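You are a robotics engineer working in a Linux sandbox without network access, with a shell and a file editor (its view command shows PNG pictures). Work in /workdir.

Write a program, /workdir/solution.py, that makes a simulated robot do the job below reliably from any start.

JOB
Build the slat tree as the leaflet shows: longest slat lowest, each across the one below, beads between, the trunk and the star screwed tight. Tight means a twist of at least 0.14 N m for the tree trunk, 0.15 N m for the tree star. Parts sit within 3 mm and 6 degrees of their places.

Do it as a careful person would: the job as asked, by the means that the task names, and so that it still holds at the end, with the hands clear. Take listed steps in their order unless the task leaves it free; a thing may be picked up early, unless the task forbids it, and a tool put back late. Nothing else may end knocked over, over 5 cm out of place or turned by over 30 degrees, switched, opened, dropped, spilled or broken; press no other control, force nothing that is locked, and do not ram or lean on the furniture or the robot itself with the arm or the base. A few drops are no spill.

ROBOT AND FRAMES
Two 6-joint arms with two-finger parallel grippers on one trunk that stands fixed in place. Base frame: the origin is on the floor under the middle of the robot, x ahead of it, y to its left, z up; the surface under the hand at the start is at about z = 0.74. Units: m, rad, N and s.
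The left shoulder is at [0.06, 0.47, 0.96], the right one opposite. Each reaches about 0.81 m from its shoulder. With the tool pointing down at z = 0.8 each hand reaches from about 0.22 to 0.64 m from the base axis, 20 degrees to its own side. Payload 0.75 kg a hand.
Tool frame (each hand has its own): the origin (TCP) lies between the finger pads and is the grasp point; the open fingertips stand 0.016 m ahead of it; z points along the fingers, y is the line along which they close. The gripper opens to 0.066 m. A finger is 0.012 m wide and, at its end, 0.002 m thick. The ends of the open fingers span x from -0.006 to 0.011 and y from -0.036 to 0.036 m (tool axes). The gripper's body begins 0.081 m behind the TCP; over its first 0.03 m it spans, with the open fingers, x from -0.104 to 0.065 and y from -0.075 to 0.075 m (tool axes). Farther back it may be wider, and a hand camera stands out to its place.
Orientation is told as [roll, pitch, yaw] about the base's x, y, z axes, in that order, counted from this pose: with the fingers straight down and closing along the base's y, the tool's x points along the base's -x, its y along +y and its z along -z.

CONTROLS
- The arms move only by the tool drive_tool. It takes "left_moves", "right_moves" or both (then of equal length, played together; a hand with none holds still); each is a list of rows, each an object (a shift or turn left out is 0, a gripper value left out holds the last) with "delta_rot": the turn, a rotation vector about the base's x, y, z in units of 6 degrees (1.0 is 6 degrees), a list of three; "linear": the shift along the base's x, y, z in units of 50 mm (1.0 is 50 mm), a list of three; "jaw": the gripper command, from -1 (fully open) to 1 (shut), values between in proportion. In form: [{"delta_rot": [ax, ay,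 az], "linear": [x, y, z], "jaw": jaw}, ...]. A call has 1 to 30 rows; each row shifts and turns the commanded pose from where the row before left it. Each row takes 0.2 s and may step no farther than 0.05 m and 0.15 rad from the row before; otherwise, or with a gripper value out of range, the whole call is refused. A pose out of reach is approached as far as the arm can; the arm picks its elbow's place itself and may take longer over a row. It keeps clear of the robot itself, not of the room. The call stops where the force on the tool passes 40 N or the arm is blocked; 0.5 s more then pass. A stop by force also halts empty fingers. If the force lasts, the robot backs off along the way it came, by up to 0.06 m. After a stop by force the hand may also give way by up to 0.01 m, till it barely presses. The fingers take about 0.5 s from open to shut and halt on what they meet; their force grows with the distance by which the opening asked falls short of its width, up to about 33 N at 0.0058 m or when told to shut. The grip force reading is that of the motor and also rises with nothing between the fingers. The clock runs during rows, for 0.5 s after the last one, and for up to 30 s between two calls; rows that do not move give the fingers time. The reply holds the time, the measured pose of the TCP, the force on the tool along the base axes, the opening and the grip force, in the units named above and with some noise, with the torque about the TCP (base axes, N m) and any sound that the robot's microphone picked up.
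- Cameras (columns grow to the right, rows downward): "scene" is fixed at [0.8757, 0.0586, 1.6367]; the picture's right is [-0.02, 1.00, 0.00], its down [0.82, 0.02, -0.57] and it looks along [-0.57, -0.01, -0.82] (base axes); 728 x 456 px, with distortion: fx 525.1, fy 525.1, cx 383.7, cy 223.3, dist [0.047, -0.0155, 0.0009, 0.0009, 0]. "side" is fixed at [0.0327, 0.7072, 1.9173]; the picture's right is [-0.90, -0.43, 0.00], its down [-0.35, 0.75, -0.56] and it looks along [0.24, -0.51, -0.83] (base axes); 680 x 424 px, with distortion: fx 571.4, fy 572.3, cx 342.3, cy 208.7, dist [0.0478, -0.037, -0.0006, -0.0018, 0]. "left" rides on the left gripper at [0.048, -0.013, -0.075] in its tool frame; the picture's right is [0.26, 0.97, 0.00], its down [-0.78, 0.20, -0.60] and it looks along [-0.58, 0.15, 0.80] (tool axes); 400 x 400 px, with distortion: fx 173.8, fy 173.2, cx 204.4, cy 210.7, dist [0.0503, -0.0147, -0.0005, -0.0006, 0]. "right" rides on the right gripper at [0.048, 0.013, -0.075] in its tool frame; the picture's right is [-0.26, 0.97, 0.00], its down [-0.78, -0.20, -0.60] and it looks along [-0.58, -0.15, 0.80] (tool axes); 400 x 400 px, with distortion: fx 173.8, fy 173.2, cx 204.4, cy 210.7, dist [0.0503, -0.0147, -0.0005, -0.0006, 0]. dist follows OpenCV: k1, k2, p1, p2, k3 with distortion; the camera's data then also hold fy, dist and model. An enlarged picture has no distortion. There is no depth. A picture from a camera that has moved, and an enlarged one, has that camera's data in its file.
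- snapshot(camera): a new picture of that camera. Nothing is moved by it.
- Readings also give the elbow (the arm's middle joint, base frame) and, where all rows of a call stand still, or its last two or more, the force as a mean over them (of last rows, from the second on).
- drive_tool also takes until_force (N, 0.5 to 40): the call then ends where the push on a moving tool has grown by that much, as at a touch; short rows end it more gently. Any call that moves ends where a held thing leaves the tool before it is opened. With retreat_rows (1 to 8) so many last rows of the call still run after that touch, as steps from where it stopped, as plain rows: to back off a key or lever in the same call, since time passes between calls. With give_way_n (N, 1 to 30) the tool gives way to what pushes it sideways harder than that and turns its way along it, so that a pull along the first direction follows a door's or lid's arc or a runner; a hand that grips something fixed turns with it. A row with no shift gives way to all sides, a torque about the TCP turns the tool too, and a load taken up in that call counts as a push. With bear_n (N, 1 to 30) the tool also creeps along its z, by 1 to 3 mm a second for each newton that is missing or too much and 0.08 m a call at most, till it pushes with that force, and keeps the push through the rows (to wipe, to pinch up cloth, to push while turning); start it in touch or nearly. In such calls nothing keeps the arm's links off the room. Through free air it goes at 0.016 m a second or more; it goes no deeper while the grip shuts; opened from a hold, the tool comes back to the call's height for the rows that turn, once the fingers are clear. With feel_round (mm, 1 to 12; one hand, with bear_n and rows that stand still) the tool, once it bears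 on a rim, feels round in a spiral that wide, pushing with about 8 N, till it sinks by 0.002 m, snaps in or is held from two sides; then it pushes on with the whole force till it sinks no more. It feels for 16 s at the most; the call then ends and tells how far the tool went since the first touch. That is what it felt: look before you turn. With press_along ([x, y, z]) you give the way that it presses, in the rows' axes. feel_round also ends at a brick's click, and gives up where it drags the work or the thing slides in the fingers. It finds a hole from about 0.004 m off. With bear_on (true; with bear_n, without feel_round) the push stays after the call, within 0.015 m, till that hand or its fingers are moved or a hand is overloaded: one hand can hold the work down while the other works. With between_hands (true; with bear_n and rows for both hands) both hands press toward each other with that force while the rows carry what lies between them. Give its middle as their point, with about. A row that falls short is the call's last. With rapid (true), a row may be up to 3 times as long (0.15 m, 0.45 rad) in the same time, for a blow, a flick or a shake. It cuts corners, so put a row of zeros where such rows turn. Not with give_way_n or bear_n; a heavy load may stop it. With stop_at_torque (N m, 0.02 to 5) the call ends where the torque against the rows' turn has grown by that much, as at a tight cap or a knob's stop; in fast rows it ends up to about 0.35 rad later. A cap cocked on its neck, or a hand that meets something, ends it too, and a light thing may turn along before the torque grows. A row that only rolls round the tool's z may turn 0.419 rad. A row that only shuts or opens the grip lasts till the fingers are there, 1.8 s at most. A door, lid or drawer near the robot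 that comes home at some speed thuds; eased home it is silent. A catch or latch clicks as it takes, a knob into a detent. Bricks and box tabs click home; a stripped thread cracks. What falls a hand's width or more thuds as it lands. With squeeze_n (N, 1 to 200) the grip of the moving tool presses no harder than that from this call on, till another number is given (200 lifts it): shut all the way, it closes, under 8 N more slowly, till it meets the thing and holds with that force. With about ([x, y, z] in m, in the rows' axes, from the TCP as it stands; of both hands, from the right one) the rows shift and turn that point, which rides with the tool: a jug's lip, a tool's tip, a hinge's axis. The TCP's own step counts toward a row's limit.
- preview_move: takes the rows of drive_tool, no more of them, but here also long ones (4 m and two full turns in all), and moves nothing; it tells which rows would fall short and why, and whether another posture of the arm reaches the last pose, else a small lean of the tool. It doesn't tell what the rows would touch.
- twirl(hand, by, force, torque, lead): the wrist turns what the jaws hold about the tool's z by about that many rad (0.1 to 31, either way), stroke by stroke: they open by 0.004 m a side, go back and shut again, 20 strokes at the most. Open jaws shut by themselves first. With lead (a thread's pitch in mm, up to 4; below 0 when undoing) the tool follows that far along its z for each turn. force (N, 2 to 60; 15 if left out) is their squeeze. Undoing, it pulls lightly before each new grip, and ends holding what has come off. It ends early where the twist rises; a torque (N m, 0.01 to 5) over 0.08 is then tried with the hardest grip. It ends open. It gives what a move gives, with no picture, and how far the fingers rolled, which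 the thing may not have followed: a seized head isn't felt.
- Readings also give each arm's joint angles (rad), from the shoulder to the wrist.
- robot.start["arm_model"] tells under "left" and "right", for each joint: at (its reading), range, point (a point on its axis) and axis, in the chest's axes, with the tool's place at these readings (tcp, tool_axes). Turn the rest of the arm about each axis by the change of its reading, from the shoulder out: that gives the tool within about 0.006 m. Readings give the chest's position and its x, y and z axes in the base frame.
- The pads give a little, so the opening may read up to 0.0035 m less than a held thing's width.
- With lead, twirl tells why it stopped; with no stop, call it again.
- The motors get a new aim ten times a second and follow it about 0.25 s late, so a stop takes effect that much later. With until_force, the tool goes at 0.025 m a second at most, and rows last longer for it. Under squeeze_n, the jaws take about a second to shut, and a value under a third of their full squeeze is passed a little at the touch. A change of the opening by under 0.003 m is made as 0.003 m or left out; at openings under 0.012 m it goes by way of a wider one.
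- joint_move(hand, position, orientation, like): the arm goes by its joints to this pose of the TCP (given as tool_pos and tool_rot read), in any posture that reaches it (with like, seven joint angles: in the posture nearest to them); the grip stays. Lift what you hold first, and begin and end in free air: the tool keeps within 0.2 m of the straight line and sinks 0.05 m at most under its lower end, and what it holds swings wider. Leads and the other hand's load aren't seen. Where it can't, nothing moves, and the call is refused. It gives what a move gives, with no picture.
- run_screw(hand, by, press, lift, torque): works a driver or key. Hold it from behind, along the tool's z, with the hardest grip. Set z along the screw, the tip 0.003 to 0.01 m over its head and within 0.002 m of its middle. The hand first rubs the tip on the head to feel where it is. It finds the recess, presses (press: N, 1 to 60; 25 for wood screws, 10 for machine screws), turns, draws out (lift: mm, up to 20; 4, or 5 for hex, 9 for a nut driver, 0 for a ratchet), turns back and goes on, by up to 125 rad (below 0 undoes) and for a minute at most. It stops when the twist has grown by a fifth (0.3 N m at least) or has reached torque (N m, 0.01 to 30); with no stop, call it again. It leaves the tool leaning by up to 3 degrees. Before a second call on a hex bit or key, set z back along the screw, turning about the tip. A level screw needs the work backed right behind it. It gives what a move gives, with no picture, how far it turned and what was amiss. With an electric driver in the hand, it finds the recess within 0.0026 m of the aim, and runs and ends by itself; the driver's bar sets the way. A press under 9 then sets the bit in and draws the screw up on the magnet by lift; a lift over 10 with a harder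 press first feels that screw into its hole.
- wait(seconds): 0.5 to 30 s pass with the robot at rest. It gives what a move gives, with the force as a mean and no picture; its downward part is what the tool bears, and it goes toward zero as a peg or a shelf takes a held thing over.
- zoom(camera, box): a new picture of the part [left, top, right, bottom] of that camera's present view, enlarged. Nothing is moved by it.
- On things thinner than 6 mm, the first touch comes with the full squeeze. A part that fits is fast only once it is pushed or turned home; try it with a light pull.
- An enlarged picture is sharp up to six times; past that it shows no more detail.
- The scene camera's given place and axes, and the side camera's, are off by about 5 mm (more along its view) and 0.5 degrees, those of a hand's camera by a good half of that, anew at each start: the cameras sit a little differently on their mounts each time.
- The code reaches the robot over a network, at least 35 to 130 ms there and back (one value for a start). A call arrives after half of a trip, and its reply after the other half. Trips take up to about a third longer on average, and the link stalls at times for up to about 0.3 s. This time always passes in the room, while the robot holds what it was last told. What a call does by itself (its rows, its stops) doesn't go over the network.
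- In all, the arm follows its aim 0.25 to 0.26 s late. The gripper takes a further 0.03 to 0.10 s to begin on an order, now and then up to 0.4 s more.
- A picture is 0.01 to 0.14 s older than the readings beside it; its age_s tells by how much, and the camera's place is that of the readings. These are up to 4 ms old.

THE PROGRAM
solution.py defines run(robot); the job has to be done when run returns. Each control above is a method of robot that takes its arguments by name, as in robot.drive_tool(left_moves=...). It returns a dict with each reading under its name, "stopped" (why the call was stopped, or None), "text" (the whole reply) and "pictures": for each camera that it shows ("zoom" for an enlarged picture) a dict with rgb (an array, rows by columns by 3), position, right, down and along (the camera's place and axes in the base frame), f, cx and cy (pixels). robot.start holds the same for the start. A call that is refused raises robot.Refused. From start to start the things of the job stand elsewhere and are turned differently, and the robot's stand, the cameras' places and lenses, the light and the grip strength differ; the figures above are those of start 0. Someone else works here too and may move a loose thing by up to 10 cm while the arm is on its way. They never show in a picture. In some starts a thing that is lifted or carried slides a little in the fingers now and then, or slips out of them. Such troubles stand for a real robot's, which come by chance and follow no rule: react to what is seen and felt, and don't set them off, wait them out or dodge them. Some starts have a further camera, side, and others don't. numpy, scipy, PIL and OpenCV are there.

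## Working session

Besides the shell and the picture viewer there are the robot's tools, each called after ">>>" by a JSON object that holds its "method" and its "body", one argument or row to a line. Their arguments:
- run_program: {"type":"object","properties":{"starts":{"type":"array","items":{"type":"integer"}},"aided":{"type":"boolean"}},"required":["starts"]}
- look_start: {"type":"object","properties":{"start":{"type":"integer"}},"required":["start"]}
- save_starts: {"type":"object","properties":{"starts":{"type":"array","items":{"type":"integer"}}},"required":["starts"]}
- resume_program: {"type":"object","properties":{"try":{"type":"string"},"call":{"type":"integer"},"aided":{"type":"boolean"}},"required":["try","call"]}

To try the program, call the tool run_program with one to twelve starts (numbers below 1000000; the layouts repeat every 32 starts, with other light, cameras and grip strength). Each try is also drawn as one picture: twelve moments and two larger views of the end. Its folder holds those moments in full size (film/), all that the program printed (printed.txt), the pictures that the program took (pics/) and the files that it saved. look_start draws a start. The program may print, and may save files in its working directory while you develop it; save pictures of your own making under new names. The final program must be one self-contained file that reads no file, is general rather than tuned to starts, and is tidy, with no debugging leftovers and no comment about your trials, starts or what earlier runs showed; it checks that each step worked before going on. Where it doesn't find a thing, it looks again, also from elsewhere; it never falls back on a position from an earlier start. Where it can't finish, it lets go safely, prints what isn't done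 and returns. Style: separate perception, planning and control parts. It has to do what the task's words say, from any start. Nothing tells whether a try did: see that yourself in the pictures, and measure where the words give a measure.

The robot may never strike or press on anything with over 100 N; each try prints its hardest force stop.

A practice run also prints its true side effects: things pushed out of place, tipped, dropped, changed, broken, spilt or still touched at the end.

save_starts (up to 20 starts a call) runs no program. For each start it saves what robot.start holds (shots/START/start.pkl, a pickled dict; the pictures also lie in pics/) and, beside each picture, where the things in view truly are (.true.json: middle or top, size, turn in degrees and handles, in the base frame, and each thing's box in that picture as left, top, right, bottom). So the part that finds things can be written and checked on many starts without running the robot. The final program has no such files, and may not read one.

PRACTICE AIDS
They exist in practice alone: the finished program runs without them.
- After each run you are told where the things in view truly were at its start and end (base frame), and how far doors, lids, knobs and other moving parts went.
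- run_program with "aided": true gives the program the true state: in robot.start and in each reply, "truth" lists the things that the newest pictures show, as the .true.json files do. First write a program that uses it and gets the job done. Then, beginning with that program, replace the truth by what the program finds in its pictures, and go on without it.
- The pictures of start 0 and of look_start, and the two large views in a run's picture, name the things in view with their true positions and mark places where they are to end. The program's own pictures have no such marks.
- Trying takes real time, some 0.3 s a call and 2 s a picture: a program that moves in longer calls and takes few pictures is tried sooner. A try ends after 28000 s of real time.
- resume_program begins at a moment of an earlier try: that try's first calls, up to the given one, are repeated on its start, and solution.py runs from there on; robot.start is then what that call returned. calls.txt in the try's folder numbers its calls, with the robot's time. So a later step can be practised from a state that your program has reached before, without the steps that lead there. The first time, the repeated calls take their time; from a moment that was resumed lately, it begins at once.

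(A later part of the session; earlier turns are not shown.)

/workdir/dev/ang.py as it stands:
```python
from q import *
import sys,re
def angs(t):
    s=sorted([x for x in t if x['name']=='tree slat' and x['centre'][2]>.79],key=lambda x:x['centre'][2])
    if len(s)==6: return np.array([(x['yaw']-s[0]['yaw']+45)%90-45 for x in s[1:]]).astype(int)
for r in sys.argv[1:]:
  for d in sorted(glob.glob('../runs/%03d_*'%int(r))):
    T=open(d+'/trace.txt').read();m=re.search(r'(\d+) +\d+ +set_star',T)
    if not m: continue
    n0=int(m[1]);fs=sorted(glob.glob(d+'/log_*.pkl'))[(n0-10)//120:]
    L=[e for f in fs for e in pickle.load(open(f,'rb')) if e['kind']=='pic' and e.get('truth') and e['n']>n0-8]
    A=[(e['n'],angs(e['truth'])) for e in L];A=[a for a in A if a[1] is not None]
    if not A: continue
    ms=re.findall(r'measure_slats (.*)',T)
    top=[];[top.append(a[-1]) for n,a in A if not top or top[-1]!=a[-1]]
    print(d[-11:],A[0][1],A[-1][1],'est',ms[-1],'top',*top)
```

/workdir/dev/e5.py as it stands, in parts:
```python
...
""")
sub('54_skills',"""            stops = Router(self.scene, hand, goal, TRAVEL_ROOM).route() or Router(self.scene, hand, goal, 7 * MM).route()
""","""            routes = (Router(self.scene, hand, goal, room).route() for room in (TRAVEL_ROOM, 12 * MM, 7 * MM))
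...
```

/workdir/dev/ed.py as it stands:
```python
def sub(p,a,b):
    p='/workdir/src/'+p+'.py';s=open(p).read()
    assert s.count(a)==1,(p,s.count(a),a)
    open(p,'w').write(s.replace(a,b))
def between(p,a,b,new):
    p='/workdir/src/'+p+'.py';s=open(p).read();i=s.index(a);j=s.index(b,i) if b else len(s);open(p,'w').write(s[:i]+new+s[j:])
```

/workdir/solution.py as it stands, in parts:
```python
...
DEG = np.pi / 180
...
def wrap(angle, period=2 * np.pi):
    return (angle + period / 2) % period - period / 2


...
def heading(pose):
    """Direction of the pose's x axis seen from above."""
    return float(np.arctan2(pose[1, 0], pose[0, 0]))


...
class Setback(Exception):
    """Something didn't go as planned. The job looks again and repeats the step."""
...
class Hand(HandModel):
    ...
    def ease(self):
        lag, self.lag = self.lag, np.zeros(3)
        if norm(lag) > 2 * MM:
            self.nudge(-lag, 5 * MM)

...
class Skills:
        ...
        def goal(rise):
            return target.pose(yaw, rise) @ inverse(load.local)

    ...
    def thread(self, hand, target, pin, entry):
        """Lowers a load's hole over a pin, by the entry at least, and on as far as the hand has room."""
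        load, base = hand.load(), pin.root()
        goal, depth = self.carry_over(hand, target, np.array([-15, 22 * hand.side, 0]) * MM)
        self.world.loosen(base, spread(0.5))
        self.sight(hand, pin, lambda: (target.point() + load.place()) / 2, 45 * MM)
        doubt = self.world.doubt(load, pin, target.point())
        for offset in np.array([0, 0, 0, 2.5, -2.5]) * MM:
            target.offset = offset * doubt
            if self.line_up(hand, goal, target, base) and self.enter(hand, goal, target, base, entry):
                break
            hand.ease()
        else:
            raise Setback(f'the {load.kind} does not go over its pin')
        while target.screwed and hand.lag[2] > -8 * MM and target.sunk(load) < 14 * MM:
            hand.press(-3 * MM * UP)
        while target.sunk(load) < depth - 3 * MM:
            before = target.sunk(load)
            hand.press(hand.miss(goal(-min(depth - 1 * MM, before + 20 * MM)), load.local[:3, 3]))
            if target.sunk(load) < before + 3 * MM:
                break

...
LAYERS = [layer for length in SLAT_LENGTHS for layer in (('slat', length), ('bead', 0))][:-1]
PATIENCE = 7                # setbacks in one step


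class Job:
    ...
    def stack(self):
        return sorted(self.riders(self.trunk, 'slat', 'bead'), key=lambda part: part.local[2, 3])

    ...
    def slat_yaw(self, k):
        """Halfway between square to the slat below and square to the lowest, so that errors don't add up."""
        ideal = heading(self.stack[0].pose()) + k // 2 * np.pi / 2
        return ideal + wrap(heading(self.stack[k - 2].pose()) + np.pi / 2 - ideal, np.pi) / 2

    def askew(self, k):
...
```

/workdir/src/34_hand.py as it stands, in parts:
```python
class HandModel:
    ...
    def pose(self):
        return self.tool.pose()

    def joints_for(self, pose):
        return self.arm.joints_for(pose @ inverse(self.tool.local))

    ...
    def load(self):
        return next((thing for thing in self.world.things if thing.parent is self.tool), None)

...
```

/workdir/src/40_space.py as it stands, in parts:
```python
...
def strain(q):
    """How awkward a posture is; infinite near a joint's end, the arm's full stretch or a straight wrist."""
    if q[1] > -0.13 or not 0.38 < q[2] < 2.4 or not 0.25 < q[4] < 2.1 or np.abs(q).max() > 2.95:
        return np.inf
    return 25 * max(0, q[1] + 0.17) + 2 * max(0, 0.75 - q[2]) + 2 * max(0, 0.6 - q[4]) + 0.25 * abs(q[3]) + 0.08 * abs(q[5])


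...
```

```bash
cd /workdir/dev; python ang.py 30 32 33; cat ../src/50_control.py; cat ../src/40_space.py | sed -n 1,60p
```

```text
30_start110 [ 0  0  1 -2 -1] [ 1  1  1 -3 -1] est [-0.8 -1.  -1.2  1.9  2.2] top -1 0 -1
30_start111 [-1  0  1  1  2] [-1  0  0  1  5] est [ 1.  -0.  -0.6 -1.5 -5.7] top 2 1 5 6 7 5
30_start112 [-2 -2 -1 -3  3] [-1 -1  0 -3  2] est [ 1.3  1.6  0.7  3.5 -0.6] top 3 2 3 2 3 2
30_start113 [ 0  0 -1 -1  2] [ 0  0 -1 -1  0] est [-0.1  0.1  0.5  1.2 -0.2] top 2 1 0
30_start114 [-2  0 -2 -2  0] [-2  0 -2 -2 -2] est [ 1.5 -0.2  1.5  2.5  1. ] top 0 -2
30_start115 [-2  0 -2  0  2] [-2 -1 -3 -1  0] est [ 1.9  0.8  2.5  1.4 -1.2] top 2 1 2 0
30_start116 [-1 -1 -1  1  3] [-1  0 -1  1  0] est [ 1.3  0.6  1.3 -0.6  0.9] top 3 2 3 2 1 0
30_start117 [-2  0  0 -1  1] [-1  1  0 -2 -1] est [ 1.5 -0.3  0.7  2.7  1.5] top 1 0 1 -1
30_start118 [-2 -3 -2  1  1] [-1 -2 -1  0 -1] est [ 1.   2.4  1.1 -0.2  1.4] top 1 0 -1
30_start119 [-1 -1  1 -2  4] [-1 -1  0 -3  2] est [ 1.2  0.9 -0.1  3.  -2.5] top 4 3 4 2
30_start120 [ 0  1 -2 -1  1] [ 0  2 -1 -1  2] est [ 0.2 -1.6  1.4  1.2 -1.7] top 1 2 3 4 3 4 2
30_start121 [ 0 -2  1  1  0] [ 0 -2  0  1 -1] est [ 0.2  1.8 -0.5 -1.5 -0.1] top 0 1 -1
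32_start122 [-1 -1 -2 -1 -1] [ 0 -1 -2 -1 -2] est [0.2 0.9 1.  1.2 0.2] top -1 0 -1 0 -2
32_start123 [-2  0  0 -2 -1] [-2 -1 -1 -3 -2] est [ 1.5 -0.7  0.5  1.9  1.2] top -1 0 -1 -2
32_start124 [ 0  1  1  0 -1] [ 0  0  0 -1 -2] est [-0.1 -0.3 -0.4  1.6  1. ] top -1 0 -1 -2
32_start125 [-1 -2  0  0  0] [-1 -1  1  0 -1] est [ 0.9  1.  -1.1  0.5  1.3] top 0 1 0 1 -1
32_start126 [ 0  0  1 -1  1] [ 0 -1  0 -1 -2] est [ 0.1  0.7 -0.4  1.4  1. ] top 1 -1 -2
32_start127 [0 0 1 1 1] [1 1 2 1 3] est [-0.4 -0.4 -1.3 -0.2 -1.8] top 1 2 3 4 3
32_start128 [2 2 2 1 1] [ 1  1  1  0 -1] est [-1.6 -0.5 -0.7  0.4  1.2] top 1 0 -1
32_start129 [ 1 -1  1  0  0] [ 1 -1  0 -1 -2] est [-1.3  2.  -0.9  0.8  1.5] top 0 1 0 -2
32_start130 [-1 -1 -2 -2  0] [-1  0 -2 -3 -2] est [0.6 0.1 1.9 1.8 0.2] top 0 1 0 1 -2
32_start131 [0 0 0 0 0] [ 0  0 -1 -2 -3] est [-0.5  0.1  0.8  1.1  1. ] top 0 1 2 1 2 0 -3
32_start132 [0 1 1 0 1] [ 1  1  0 -2 -1] est [-0.5 -0.6  0.1  1.9  1.5] top 1 0 1 0 -1
32_start133 [1 0 1 1 1] [1 1 2 0 1] est [-0.8  0.3 -1.3  0.6 -0.1] top 1 2 1 2 1
33_start134 [1 0 1 1 2] [1 0 1 0 0] est [-0.9  0.2 -0.5  0.2 -0.3] top 2 1 2 0
33_start135 [ 1  1  0  1 -1] [ 1  2 -1 -1 -4] est [-1.2 -1.   1.6  0.   2. ] top -1 0 -1 0 -1 0 -1 -4
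33_start136 [1 0 0 0 1] [ 0  0 -1 -2 -2] est [-0.8  0.1  0.6  1.2  1.1] top 1 0 1 0 -2
33_start137 [-1  0  0  0  0] [0 0 0 0 0] est [ 0.5 -0.1  0.2 -0.3  0.1] top 0 -1 1 2 1 0
33_start138 [-1  1  0  0  0] [ 0  1  0 -2 -5] est [ 0.6 -1.2  1.1  1.3  3.7] top 0 -2 -3 -2 -5
33_start139 [-1  0  2  0  1] [-1 -1  1 -2 -3] est [ 1.   0.  -1.7  2.   1.7] top 1 0 1 0 1 -3
33_start140 [2 1 1 1 2] [1 0 0 0 0] est [-1.6  0.6 -0.3 -0.4 -1.1] top 2 1 2 1 2 0
33_start141 [1 2 2 1 1] [2 2 2 0 1] est [-1.7 -1.5 -1.2  0.6 -1.6] top 1 2 3 1
33_start142 [1 1 2 3 3] [1 1 2 2 2] est [-1.  -1.  -1.4 -2.  -0.1] top 3 2 3 2 4 2
33_start143 [1 0 0 0 1] [ 2  0  0  0 -1] est [-1.1  0.9  0.4 -0.5  2.6] top 1 0 -1 0 -1
33_start145 [ 0 -1  0 -1  0] [ 0 -1  0 -2 -1] est [-0.   1.3 -0.1  1.4 -0.4] top 0 -1 0 1 -1


# ======================================================================================
# Control, 1: one arm
# ======================================================================================


class Setback(Exception):
    """Something didn't go as planned. The job looks again and repeats the step."""


def line(start, end, step):
    """Poses on the straight way between two, without the first, at most a step apart."""
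    shift, rotation = end[:3, 3] - start[:3, 3], turn_vector(end[:3, :3] @ start[:3, :3].T)
    count = int(max(1, np.ceil(norm(shift) / step), np.ceil(norm(rotation) / (4 * step))))
    return [frame(start[:3, 3] + k / count * shift, turn(k / count * rotation) @ start[:3, :3]) for k in range(1, count + 1)]


def row(start, end):
    return {'linear': ((end[:3, 3] - start[:3, 3]) / (50 * MM)).tolist(),
            'delta_rot': (turn_vector(end[:3, :3] @ start[:3, :3].T) / (6 * DEG)).tolist()}


STILL = {'linear': [0.0, 0.0, 0.0]}


class Hand(HandModel):
    """Moves one arm. A joint that turns back is first led across the dead band of its friction."""

    SAG = np.array([0, -15, -10, 0, 4, 0]) / 1000
    DRAG = np.array([2.2, 12, 9, 3.5, 5, 2]) / 1000

    def __init__(self, robot, world, name):
        super().__init__(world, name, robot.start)
        self.robot, self.sense = robot, np.zeros(6)
        self.aim = POINTING_DOWN        # the commanded axes
        self.lag = np.zeros(3)          # how far the command lies beyond what the tool presses on
        self.way_out, self.opening = [], FULL_GAP
        self.twist = self.push = 0.0

    def drive(self, rows, **options):
        """Plays rows. With a stop on torque, tells whether they ended there or twisted a part out of the fingers."""
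        for first in range(0, len(rows), 30):
            part = rows[first:first + 30]
            reply = self.robot.drive_tool(**{self.name + '_moves': part}, **options)
            for hand in self.world.hands:
                hand.take_reply(reply)
            self.twist, self.push = float(reply[self.name + '_ft_torque'][2]), float(reply[self.name + '_contact_force'][2])
            for step in part:
                self.aim = turn(6 * DEG * np.array(step.get('delta_rot', (0, 0, 0)))) @ self.aim
            for hand in self.world.hands if reply['stopped'] else ():       # a stop drops both hands' commands
                hand.sense, hand.aim, hand.lag = np.zeros(6), hand.reading[:3, :3], np.zeros(3)
            for hand in self.world.hands:
                load = hand.load()
                if load and hand.gap < 0.4 * HOLDS[load.kind][1]:
                    self.world.forget(load)
                    raise Setback(f'the {load.kind} slipped out of the {hand.name} hand')
            if reply['stopped'] and 'stop_at_torque' in options and ('torque' in reply['stopped'] or self.gap < 2 * MM):
                return True
            if reply['stopped']:
                raise Setback(f'the {self.name} hand was stopped: {reply["stopped"]}')
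        return False

    def command(self, q=None):
        """The pose that has to be commanded for the joints to rest at some readings, or where they are."""
        return self.chain.pose((self.arm.read if q is None else q) + self.SAG + self.DRAG * self.sense)

    def follow(self, path):
        """Takes the joints through a list of readings."""
        rows, last, command = [], self.arm.read, self.command()
        for q in path:
            self.sense, last = np.clip(self.sense + (q - last) / 0.0005, -1, 1), q
            for pose in line(command, self.command(q), 0.036):
                rows.append(row(command, pose))
                command = pose
        self.drive(rows + [STILL] * 2)

    def slide(self, *poses, step=10 * MM):
        ends = (self.pose(),) + poses
        self.follow([self.joints_for(pose) for a, b in zip(ends, poses) for pose in line(a, b, step)])

    def swing(self, stops):
        path = []
        for a, b in zip([self.arm.read] + stops, stops):
            count = int(np.ceil(np.abs((b - a) / [0.08, 0.08, 0.08, 0.12, 0.12, 0.12]).max())) + 2
            path += [a + (b - a) * (1 - np.cos(k / count * np.pi)) / 2 for k in range(1, count + 1)]
        self.follow(path)

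    def nudge(self, shift, step=2.5 * MM):
        """A short straight shift. Only the waist is led, since the other joints keep their sense."""
        across = level(self.arm.read[0] + np.pi / 2)
        sideways, lead = shift @ across, np.zeros(3)
        if abs(sideways) < 0.3 * MM:
            shift = shift - sideways * across
        else:
            lead = (np.sign(sideways) - self.sense[0]) * self.DRAG[0] * self.distance(self.tool.place()) * across
            self.sense[0] = np.sign(sideways)
        count, before = int(np.ceil(norm(shift) / step + 1e-6)), self.arm.read
        self.drive([row(np.eye(4), frame(shift / count + (k == 0) * lead)) for k in range(count)] + [STILL] * 2)
        moved = self.arm.read - before
        self.sense[1:] = np.where(np.abs(moved) > 0.004, np.sign(moved), self.sense)[1:]

    def miss(self, pose, point):
        """How far a point that rides with the tool is from where a pose of the tool would have it."""
        return carry(pose, point) - carry(self.pose(), point)

    def sink(self, pose, point=(0, 0, PAD)):
        """Nudges down to a pose, again where friction holds the arm short of its height, but not against a stop."""
        for _ in range(3):
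            if self.push < 16:
                self.nudge(self.miss(pose, point))
            if self.miss(pose, point)[2] > -1.5 * MM:
                break

    def press(self, shift):
        """Moves the command on against what the tool may touch; the soft joints make that a push."""
        before = self.tool.place()
        self.lag = self.lag + shift
        self.nudge(shift)
        self.lag = self.lag - (self.tool.place() - before)

    def bear(self, depth, slope=0.0):
        """Presses down, and by the slope forward, with the command about so far below the tool."""
        way = slope * unit(self.pose()[:3, 2] * (1, 1, 0)) - UP
        for _ in range(3):
            if abs(depth + self.lag[2]) > 3 * MM:
                self.press(min(depth + self.lag[2], 12 * MM) * way)

    def ease(self):
        lag, self.lag = self.lag, np.zeros(3)
        if norm(lag) > 2 * MM:
            self.nudge(-lag, 5 * MM)

    def grip(self, gap, **options):
        self.drive([{'jaw': float(np.clip(1 - 2 * gap / FULL_GAP, -1, 1))}], **options)

    def holds(self, width, squeeze=200):
        """Shuts the fingers and tells whether they met something of that width."""
        self.grip(0, squeeze_n=squeeze)
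        return max(width - 5 * MM, 0.4 * width) < self.gap < width + 2.5 * MM

    def roll(self, angle, step=0.4, **options):
        """Turns the last joint alone; positive is clockwise as the hand sees it."""
        if norm(turn_vector(self.aim @ self.reading[:3, :3].T)) > 5 * DEG:
            self.aim = self.command()[:3, :3]
        count, before = int(np.ceil(abs(angle) / step)), self.arm.read[5]
        stopped = self.drive([{'delta_rot': (self.aim[:, 2] * angle / count / (6 * DEG)).tolist()}] * count + [STILL], **options)
        self.way_out = [pose @ frame(axes=turn_z(self.arm.read[5] - before)) for pose in self.way_out]
        return stopped

    def leave(self):
        """Lets go of all but a load, and backs out into free air by the way noted on coming in."""
        self.ease()
        if self.way_out:
            if not self.load() and self.gap < self.opening - 3 * MM:
                self.grip(self.opening)
            way, self.way_out = self.way_out, []
            self.slide(*way)


# ======================================================================================
# Planning, 1: clearances and routes
# ======================================================================================

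TRAVEL_ROOM = 18 * MM


def strain(q):
    """How awkward a posture is; infinite near a joint's end, the arm's full stretch or a straight wrist."""
    if q[1] > -0.13 or not 0.38 < q[2] < 2.4 or not 0.25 < q[4] < 2.1 or np.abs(q).max() > 2.95:
        return np.inf
    return 25 * max(0, q[1] + 0.17) + 2 * max(0, 0.75 - q[2]) + 2 * max(0, 0.6 - q[4]) + 0.25 * abs(q[3]) + 0.08 * abs(q[5])


def level(yaw):
    return np.array([np.cos(yaw), np.sin(yaw), 0.0])


def far_side(marks, y):
    """How far out the table is known to be free; the leaflet may stand a little askew."""
    return (marks[:, 0] - 0.14 * np.abs(y[:, None] - marks[:, 1])).max(1)


def clearances(balls, others):
    """Each ball's distance from the nearest of some others."""
    return (cdist(balls[:, :3], others[:, :3]) - others[:, 3]).min(1) - balls[:, 3]


class Body:
    """An arm with its fingers at some opening and perhaps a load, as balls."""

    def __init__(self, hand, gap, load=None, grip=None):
        self.hand, self.load = hand, load
        fingers = np.repeat(FINGER_BALLS + (0, gap / 2, 0, 0), 2, axis=0)
        fingers[::2, 1] *= -1
        self.riders = fingers[::-1]
        if load is not None:
            self.riders = np.vstack([self.riders, carry_balls(grip, balls_of(load.kind, load.length))])

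    @classmethod
    def of(cls, hand):
        load = hand.load()
        return cls(hand, hand.gap, load, load and load.local)

    def balls(self, q):
        arm = self.hand.body_balls(q) + (0, 0, 0, 4 * MM)
        return np.vstack([arm, carry_balls(self.hand.arm.true_pose(q), self.riders)])


class Space:
    """The room as one body may use it. Past the farthest parts stands the leaflet, which leans back."""

    def __init__(self, scene, body, spared=(), rivals=None, travelling=False):
        """Fingertips and load may touch the spared things. Rivals are balls of the other arm."""
        self.body, self.hand, self.marks, self.rivals = body, body.hand, scene.marks(), rivals
        self.travelling = travelling
        pieces = [(None, DECK.planes)]
        for thing in scene.world.things:
```

```bash
cd /workdir; cat > dev/e.py <<'E'
from ed import *
sub('60_job','''PATIENCE = 7                # setbacks in one step
''','''PATIENCE = 7                # setbacks in one step
STAR_DRAG = 1 * DEG         # the star turns the top slat clockwise as it comes tight
''')
sub('60_job','''        return ideal + wrap(heading(self.stack[k - 2].pose()) + np.pi / 2 - ideal, np.pi) / 2
''','''        lead = STAR_DRAG if k == len(LAYERS) - 1 and not self.star else 0
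        return ideal + lead + wrap(heading(self.stack[k - 2].pose()) + np.pi / 2 - ideal, np.pi) / 2
''')
sub('54_skills','''            hand.ease()
        else:
            raise Setback(f'the {load.kind} does not go over its pin')
''','''            hand.ease()
            if strain(hand.joints_for(goal(0))) == np.inf:
                raise Setback(f'the {load.kind} has slid so that its pin is out of reach')
        else:
            raise Setback(f'the {load.kind} does not go over its pin')
''')
E
python dev/e.py; cat dev/build.py; python dev/build.py; wc solution.py; python -m pyflakes solution.py 2>&1 | head; grep -n "open(\|pickle\|import " solution.py; sed -n 60,165p src/40_space.py; cat src/34_hand.py
```

```text
import sys,glob
parts=sorted(glob.glob('/workdir/src/[1-6]*.py'))
if len(sys.argv)>1: parts=[p for p in parts if '/6' not in p or sys.argv[1].startswith('y')]+(['/workdir/dev/xp.py'] if sys.argv[1].startswith('x') else [])+['/workdir/dev/%s.py'%sys.argv[1]]
s=''.join(open(p).read() for p in parts)
compile(s,'solution.py','exec');open('/workdir/solution.py','w').write(s);print(len(s.splitlines()),'lines')
2696 lines
  2696  16603 138791 solution.py
python3.13: No module named pyflakes
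11:from collections import Counter
12:from functools import partial
14:import cv2
15:import numpy as np
16:from scipy.sparse.csgraph import dijkstra
17:from scipy.spatial import ConvexHull
18:from scipy.spatial.distance import cdist
19:from scipy.spatial.transform import Rotation
        for thing in scene.world.things:
            if thing is not body.load and thing.parent not in [hand.tool for hand in scene.world.hands]:
                pieces += [(thing, solid.planes @ inverse(thing.pose())) for solid in thing.solids]
        self.planes = np.concatenate([planes for _, planes in pieces])
        self.starts = np.cumsum([0] + [len(planes) for _, planes in pieces[:-1]])
        count = len(body.balls(self.hand.arm.read))
        self.first_load = count - len(body.riders) + 2 * len(FINGER_BALLS)
        self.spared = np.outer(np.arange(count) >= self.first_load - 20, [thing in spared for thing, _ in pieces])

    @classmethod
    def for_travel(cls, scene, hand):
        other = hand.other()
        return cls(scene, Body.of(hand), rivals=Body.of(other).balls(other.arm.read), travelling=True)

    def gaps(self, q):
        """Each ball's distance from the nearest obstacle."""
        balls = self.body.balls(q)
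        x, y, z, radii = balls.T
        things = np.maximum.reduceat(balls[:, :3] @ self.planes[:, :3].T + self.planes[:, 3], self.starts, axis=1)
        wall = far_side(self.marks, y) + 0.055 + 0.45 * (z - TABLE_Z)
        floor = z - TABLE_Z + (-12 * MM if self.travelling else 8 * MM)
        if not self.travelling:
            floor[self.first_load:] = np.inf
        gaps = np.minimum(np.where(self.spared, np.inf, things).min(1), np.minimum(wall - x, floor))
        if self.rivals is not None:
            gaps = np.minimum(gaps, clearances(balls, self.rivals) + radii)
        if self.travelling and self.body.load is not None:     # a load is kept over the table
            k = self.first_load
            gaps[k] = min(gaps[k], x[k] + radii[k] + 2 * TRAVEL_ROOM - self.marks[:, 0].min())
        return gaps - radii

    def costs(self, poses):
        """Costs of a row of tool poses, as far as they are within reach and touch nothing."""
        costs, last = [], None
        for pose in poses:
            q = self.hand.joints_for(pose)
            if strain(q) == np.inf or (last is not None and np.abs(q - last).max() > 0.9):
                break
            room, last = self.gaps(q).min(), q
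            if room < 2 * MM:
                break
            costs.append(strain(q) + max(0.0, 1 - room / (10 * MM)))
        return costs

    def cost(self, poses):
        costs = self.costs(poses)
        return max(costs) if len(costs) == len(poses) else np.inf


class Router:
    """Finds a way through free air as straight legs in joint space, by a lazy graph search."""

    LEVERS = np.array([0.6, 0.6, 0.5, 0.25, 0.25, 0.12])

    def __init__(self, scene, hand, goal, room):
        self.hand, self.ends, self.room, self.random = hand, [hand.arm.read, goal], room, scene.world.random
        self.space = Space.for_travel(scene, hand)
        self.limits = [(self.space.body.balls(q)[:, :3], self.space.gaps(q) - 2 * MM) for q in self.ends]

    def free(self, q):
        """Near either end a ball may have as little room as it has there."""
        centres = self.space.body.balls(q)[:, :3]
        needed = [gaps + 0.1 * (self.room >= TRAVEL_ROOM) * np.linalg.norm(centres - there, axis=1) for there, gaps in self.limits]
        return (self.space.gaps(q) >= np.minimum(np.minimum(*needed), self.room)).all()

    def free_leg(self, a, b):
        count = int(np.abs(b - a) @ self.LEVERS / (15 * MM)) + 2
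        return all(self.free(a + (b - a) * k / count) for k in self.random.permutation(np.arange(1, count)))

    def stops(self):
        stops = []
        for q in self.ends:
            pose = self.hand.arm.true_pose(q)
            stops += [self.hand.arm.joints_for(shifted(pose, rise * UP - back * level(q[0])))
                      for rise in (0.05, 0.12, 0.2, 0.28) for back in (0, 0.06, 0.14)]
            stops += [self.hand.arm.joints_for(shifted(pose, 0.012 * UP + 0.08 * level(k * np.pi / 4))) for k in range(8)]
            stops += [self.hand.arm.joints_for(frame(pose[:3, 3] + shift, turn_z(yaw) @ pose[:3, :3]))
                      for *shift, yaw in self.random.normal((0, 0, 0.05, 0), (0.05, 0.07, 0.04, 0.4), (40, 4))]
        for share in self.random.random(80):
            blend = (1 - share) * self.ends[0] + share * self.ends[1]
            stops.append(blend + self.random.normal((0, -0.35, 0.1, 0, 0, 0), (0.3, 0.3, 0.35, 0.5, 0.4, 0.5)))
        return [q for q in stops if strain(q) < np.inf and self.free(q)]

    def route(self):
        """The stops on the way, with the goal, or None."""
        if clearances(self.space.body.balls(self.ends[1]), self.space.rivals).min() < -5 * MM:
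            return None
        if self.free_leg(*self.ends):
            return self.ends[1:]
        stops, checked = np.array(self.ends + self.stops()), set()
        lengths = cdist(stops * self.LEVERS, stops * self.LEVERS) + 0.1
        lengths[0, 1] = lengths[1, 0] = np.inf
        while True:
            distances, before = dijkstra(lengths, indices=1, return_predecessors=True)
            if distances[0] == np.inf:
                return None
            way = [0]
            while way[-1] != 1:
                way.append(before[way[-1]])
            for a, b in zip(way, way[1:]):
                if (a, b) not in checked and not self.free_leg(stops[a], stops[b]):
                    lengths[a, b] = lengths[b, a] = np.inf
                    break
                checked.add((a, b))
            else:
                return list(stops[way[1:]])

class HandModel:
    """What is known of one hand: the arm's errors, the tool, its camera and its fingers."""

    PLAY = spread(0.5, 0.15, 0.5, 0.15)     # what the arm's model leaves unexplained

    def __init__(self, world, name, start):
        chest = frame(start['chest position'], np.array(start['chest axes'], float).T)
        model = start['arm_model'][name]
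        self.world, self.name, self.gap = world, name, FULL_GAP
        self.side = 1 if name == 'left' else -1
        self.chain = Chain(model, chest)
        self.arm = world.enter(ArmNode(world.allot(ArmNode.SPREAD), self.chain))
        self.tool = world.enter(Node(world.allot(self.PLAY), np.eye(4), self.arm))
        self.fingers = [Thing('finger', finger_shape(side), None, np.eye(4), self.tool) for side in (-1, 1)]
        self.reading = None
        self.take_reply(start)
        picture = start['pictures'][name]
        mount = inverse(self.reading) @ given_pose(picture)
        self.camera = world.enter(Camera(name, world.allot(spread(2.5, 0.4, 3.5, 0.4)), mount, self.tool, picture))

    def take_reply(self, reply):
        axes = Rotation.from_euler('xyz', reply[self.name + '_tool_rot']).as_matrix() @ POINTING_DOWN
        reading = frame(reply[self.name + '_tool_pos'], axes)
        if self.reading is not None:
            self.fade_play(inverse(self.reading) @ reading)
        self.reading, self.arm.read, self.gap = reading, self.chain.joints(reading), reply[self.name + '_finger_gap']
        for side, finger in zip((-1, 1), self.fingers):
            finger.local = frame((0, side * self.gap / 2, 0))

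    def fade_play(self, step):
        """The farther the tool has gone, the less is left of what was learnt about its play."""
        way = max(0.0, norm(step[:3, 3]) + 0.15 * norm(turn_vector(step[:3, :3])) - 0.7 * MM)
        kept, columns, play = np.exp(-way / 0.12), self.tool.columns, self.tool.local
        self.tool.local = frame(kept * play[:3, 3], turn(kept * turn_vector(play[:3, :3])))
        self.world.covariance[columns] *= kept
        self.world.covariance[:, columns] *= kept
        self.world.loosen(self.tool, self.PLAY * np.sqrt(1 - kept ** 2))

    def body_balls(self, q):
        """Balls (x, y, z, radius) that fill the arm and the hand without its fingers."""
        elbow, wrist, _, _ = self.chain.links(q)
        share = np.linspace(0, 1, 7)[:, None]
        links = np.vstack([self.chain.shoulder + share * (elbow - self.chain.shoulder), elbow + share * (wrist - elbow)])
        return np.vstack([np.c_[links, np.full(len(links), 45 * MM)], carry_balls(self.arm.true_pose(q), PALM_BALLS)])

    def pose(self):
        return self.tool.pose()

    def joints_for(self, pose):
        return self.arm.joints_for(pose @ inverse(self.tool.local))

    def azimuth(self, point):
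        return float(np.arctan2(point[1] - self.chain.shoulder[1], point[0] - self.chain.shoulder[0]))

    def distance(self, point):
        return norm((point - self.chain.shoulder)[:2])

    def load(self):
        return next((thing for thing in self.world.things if thing.parent is self.tool), None)

    def other(self):
        return next(hand for hand in self.world.hands if hand is not self)
```

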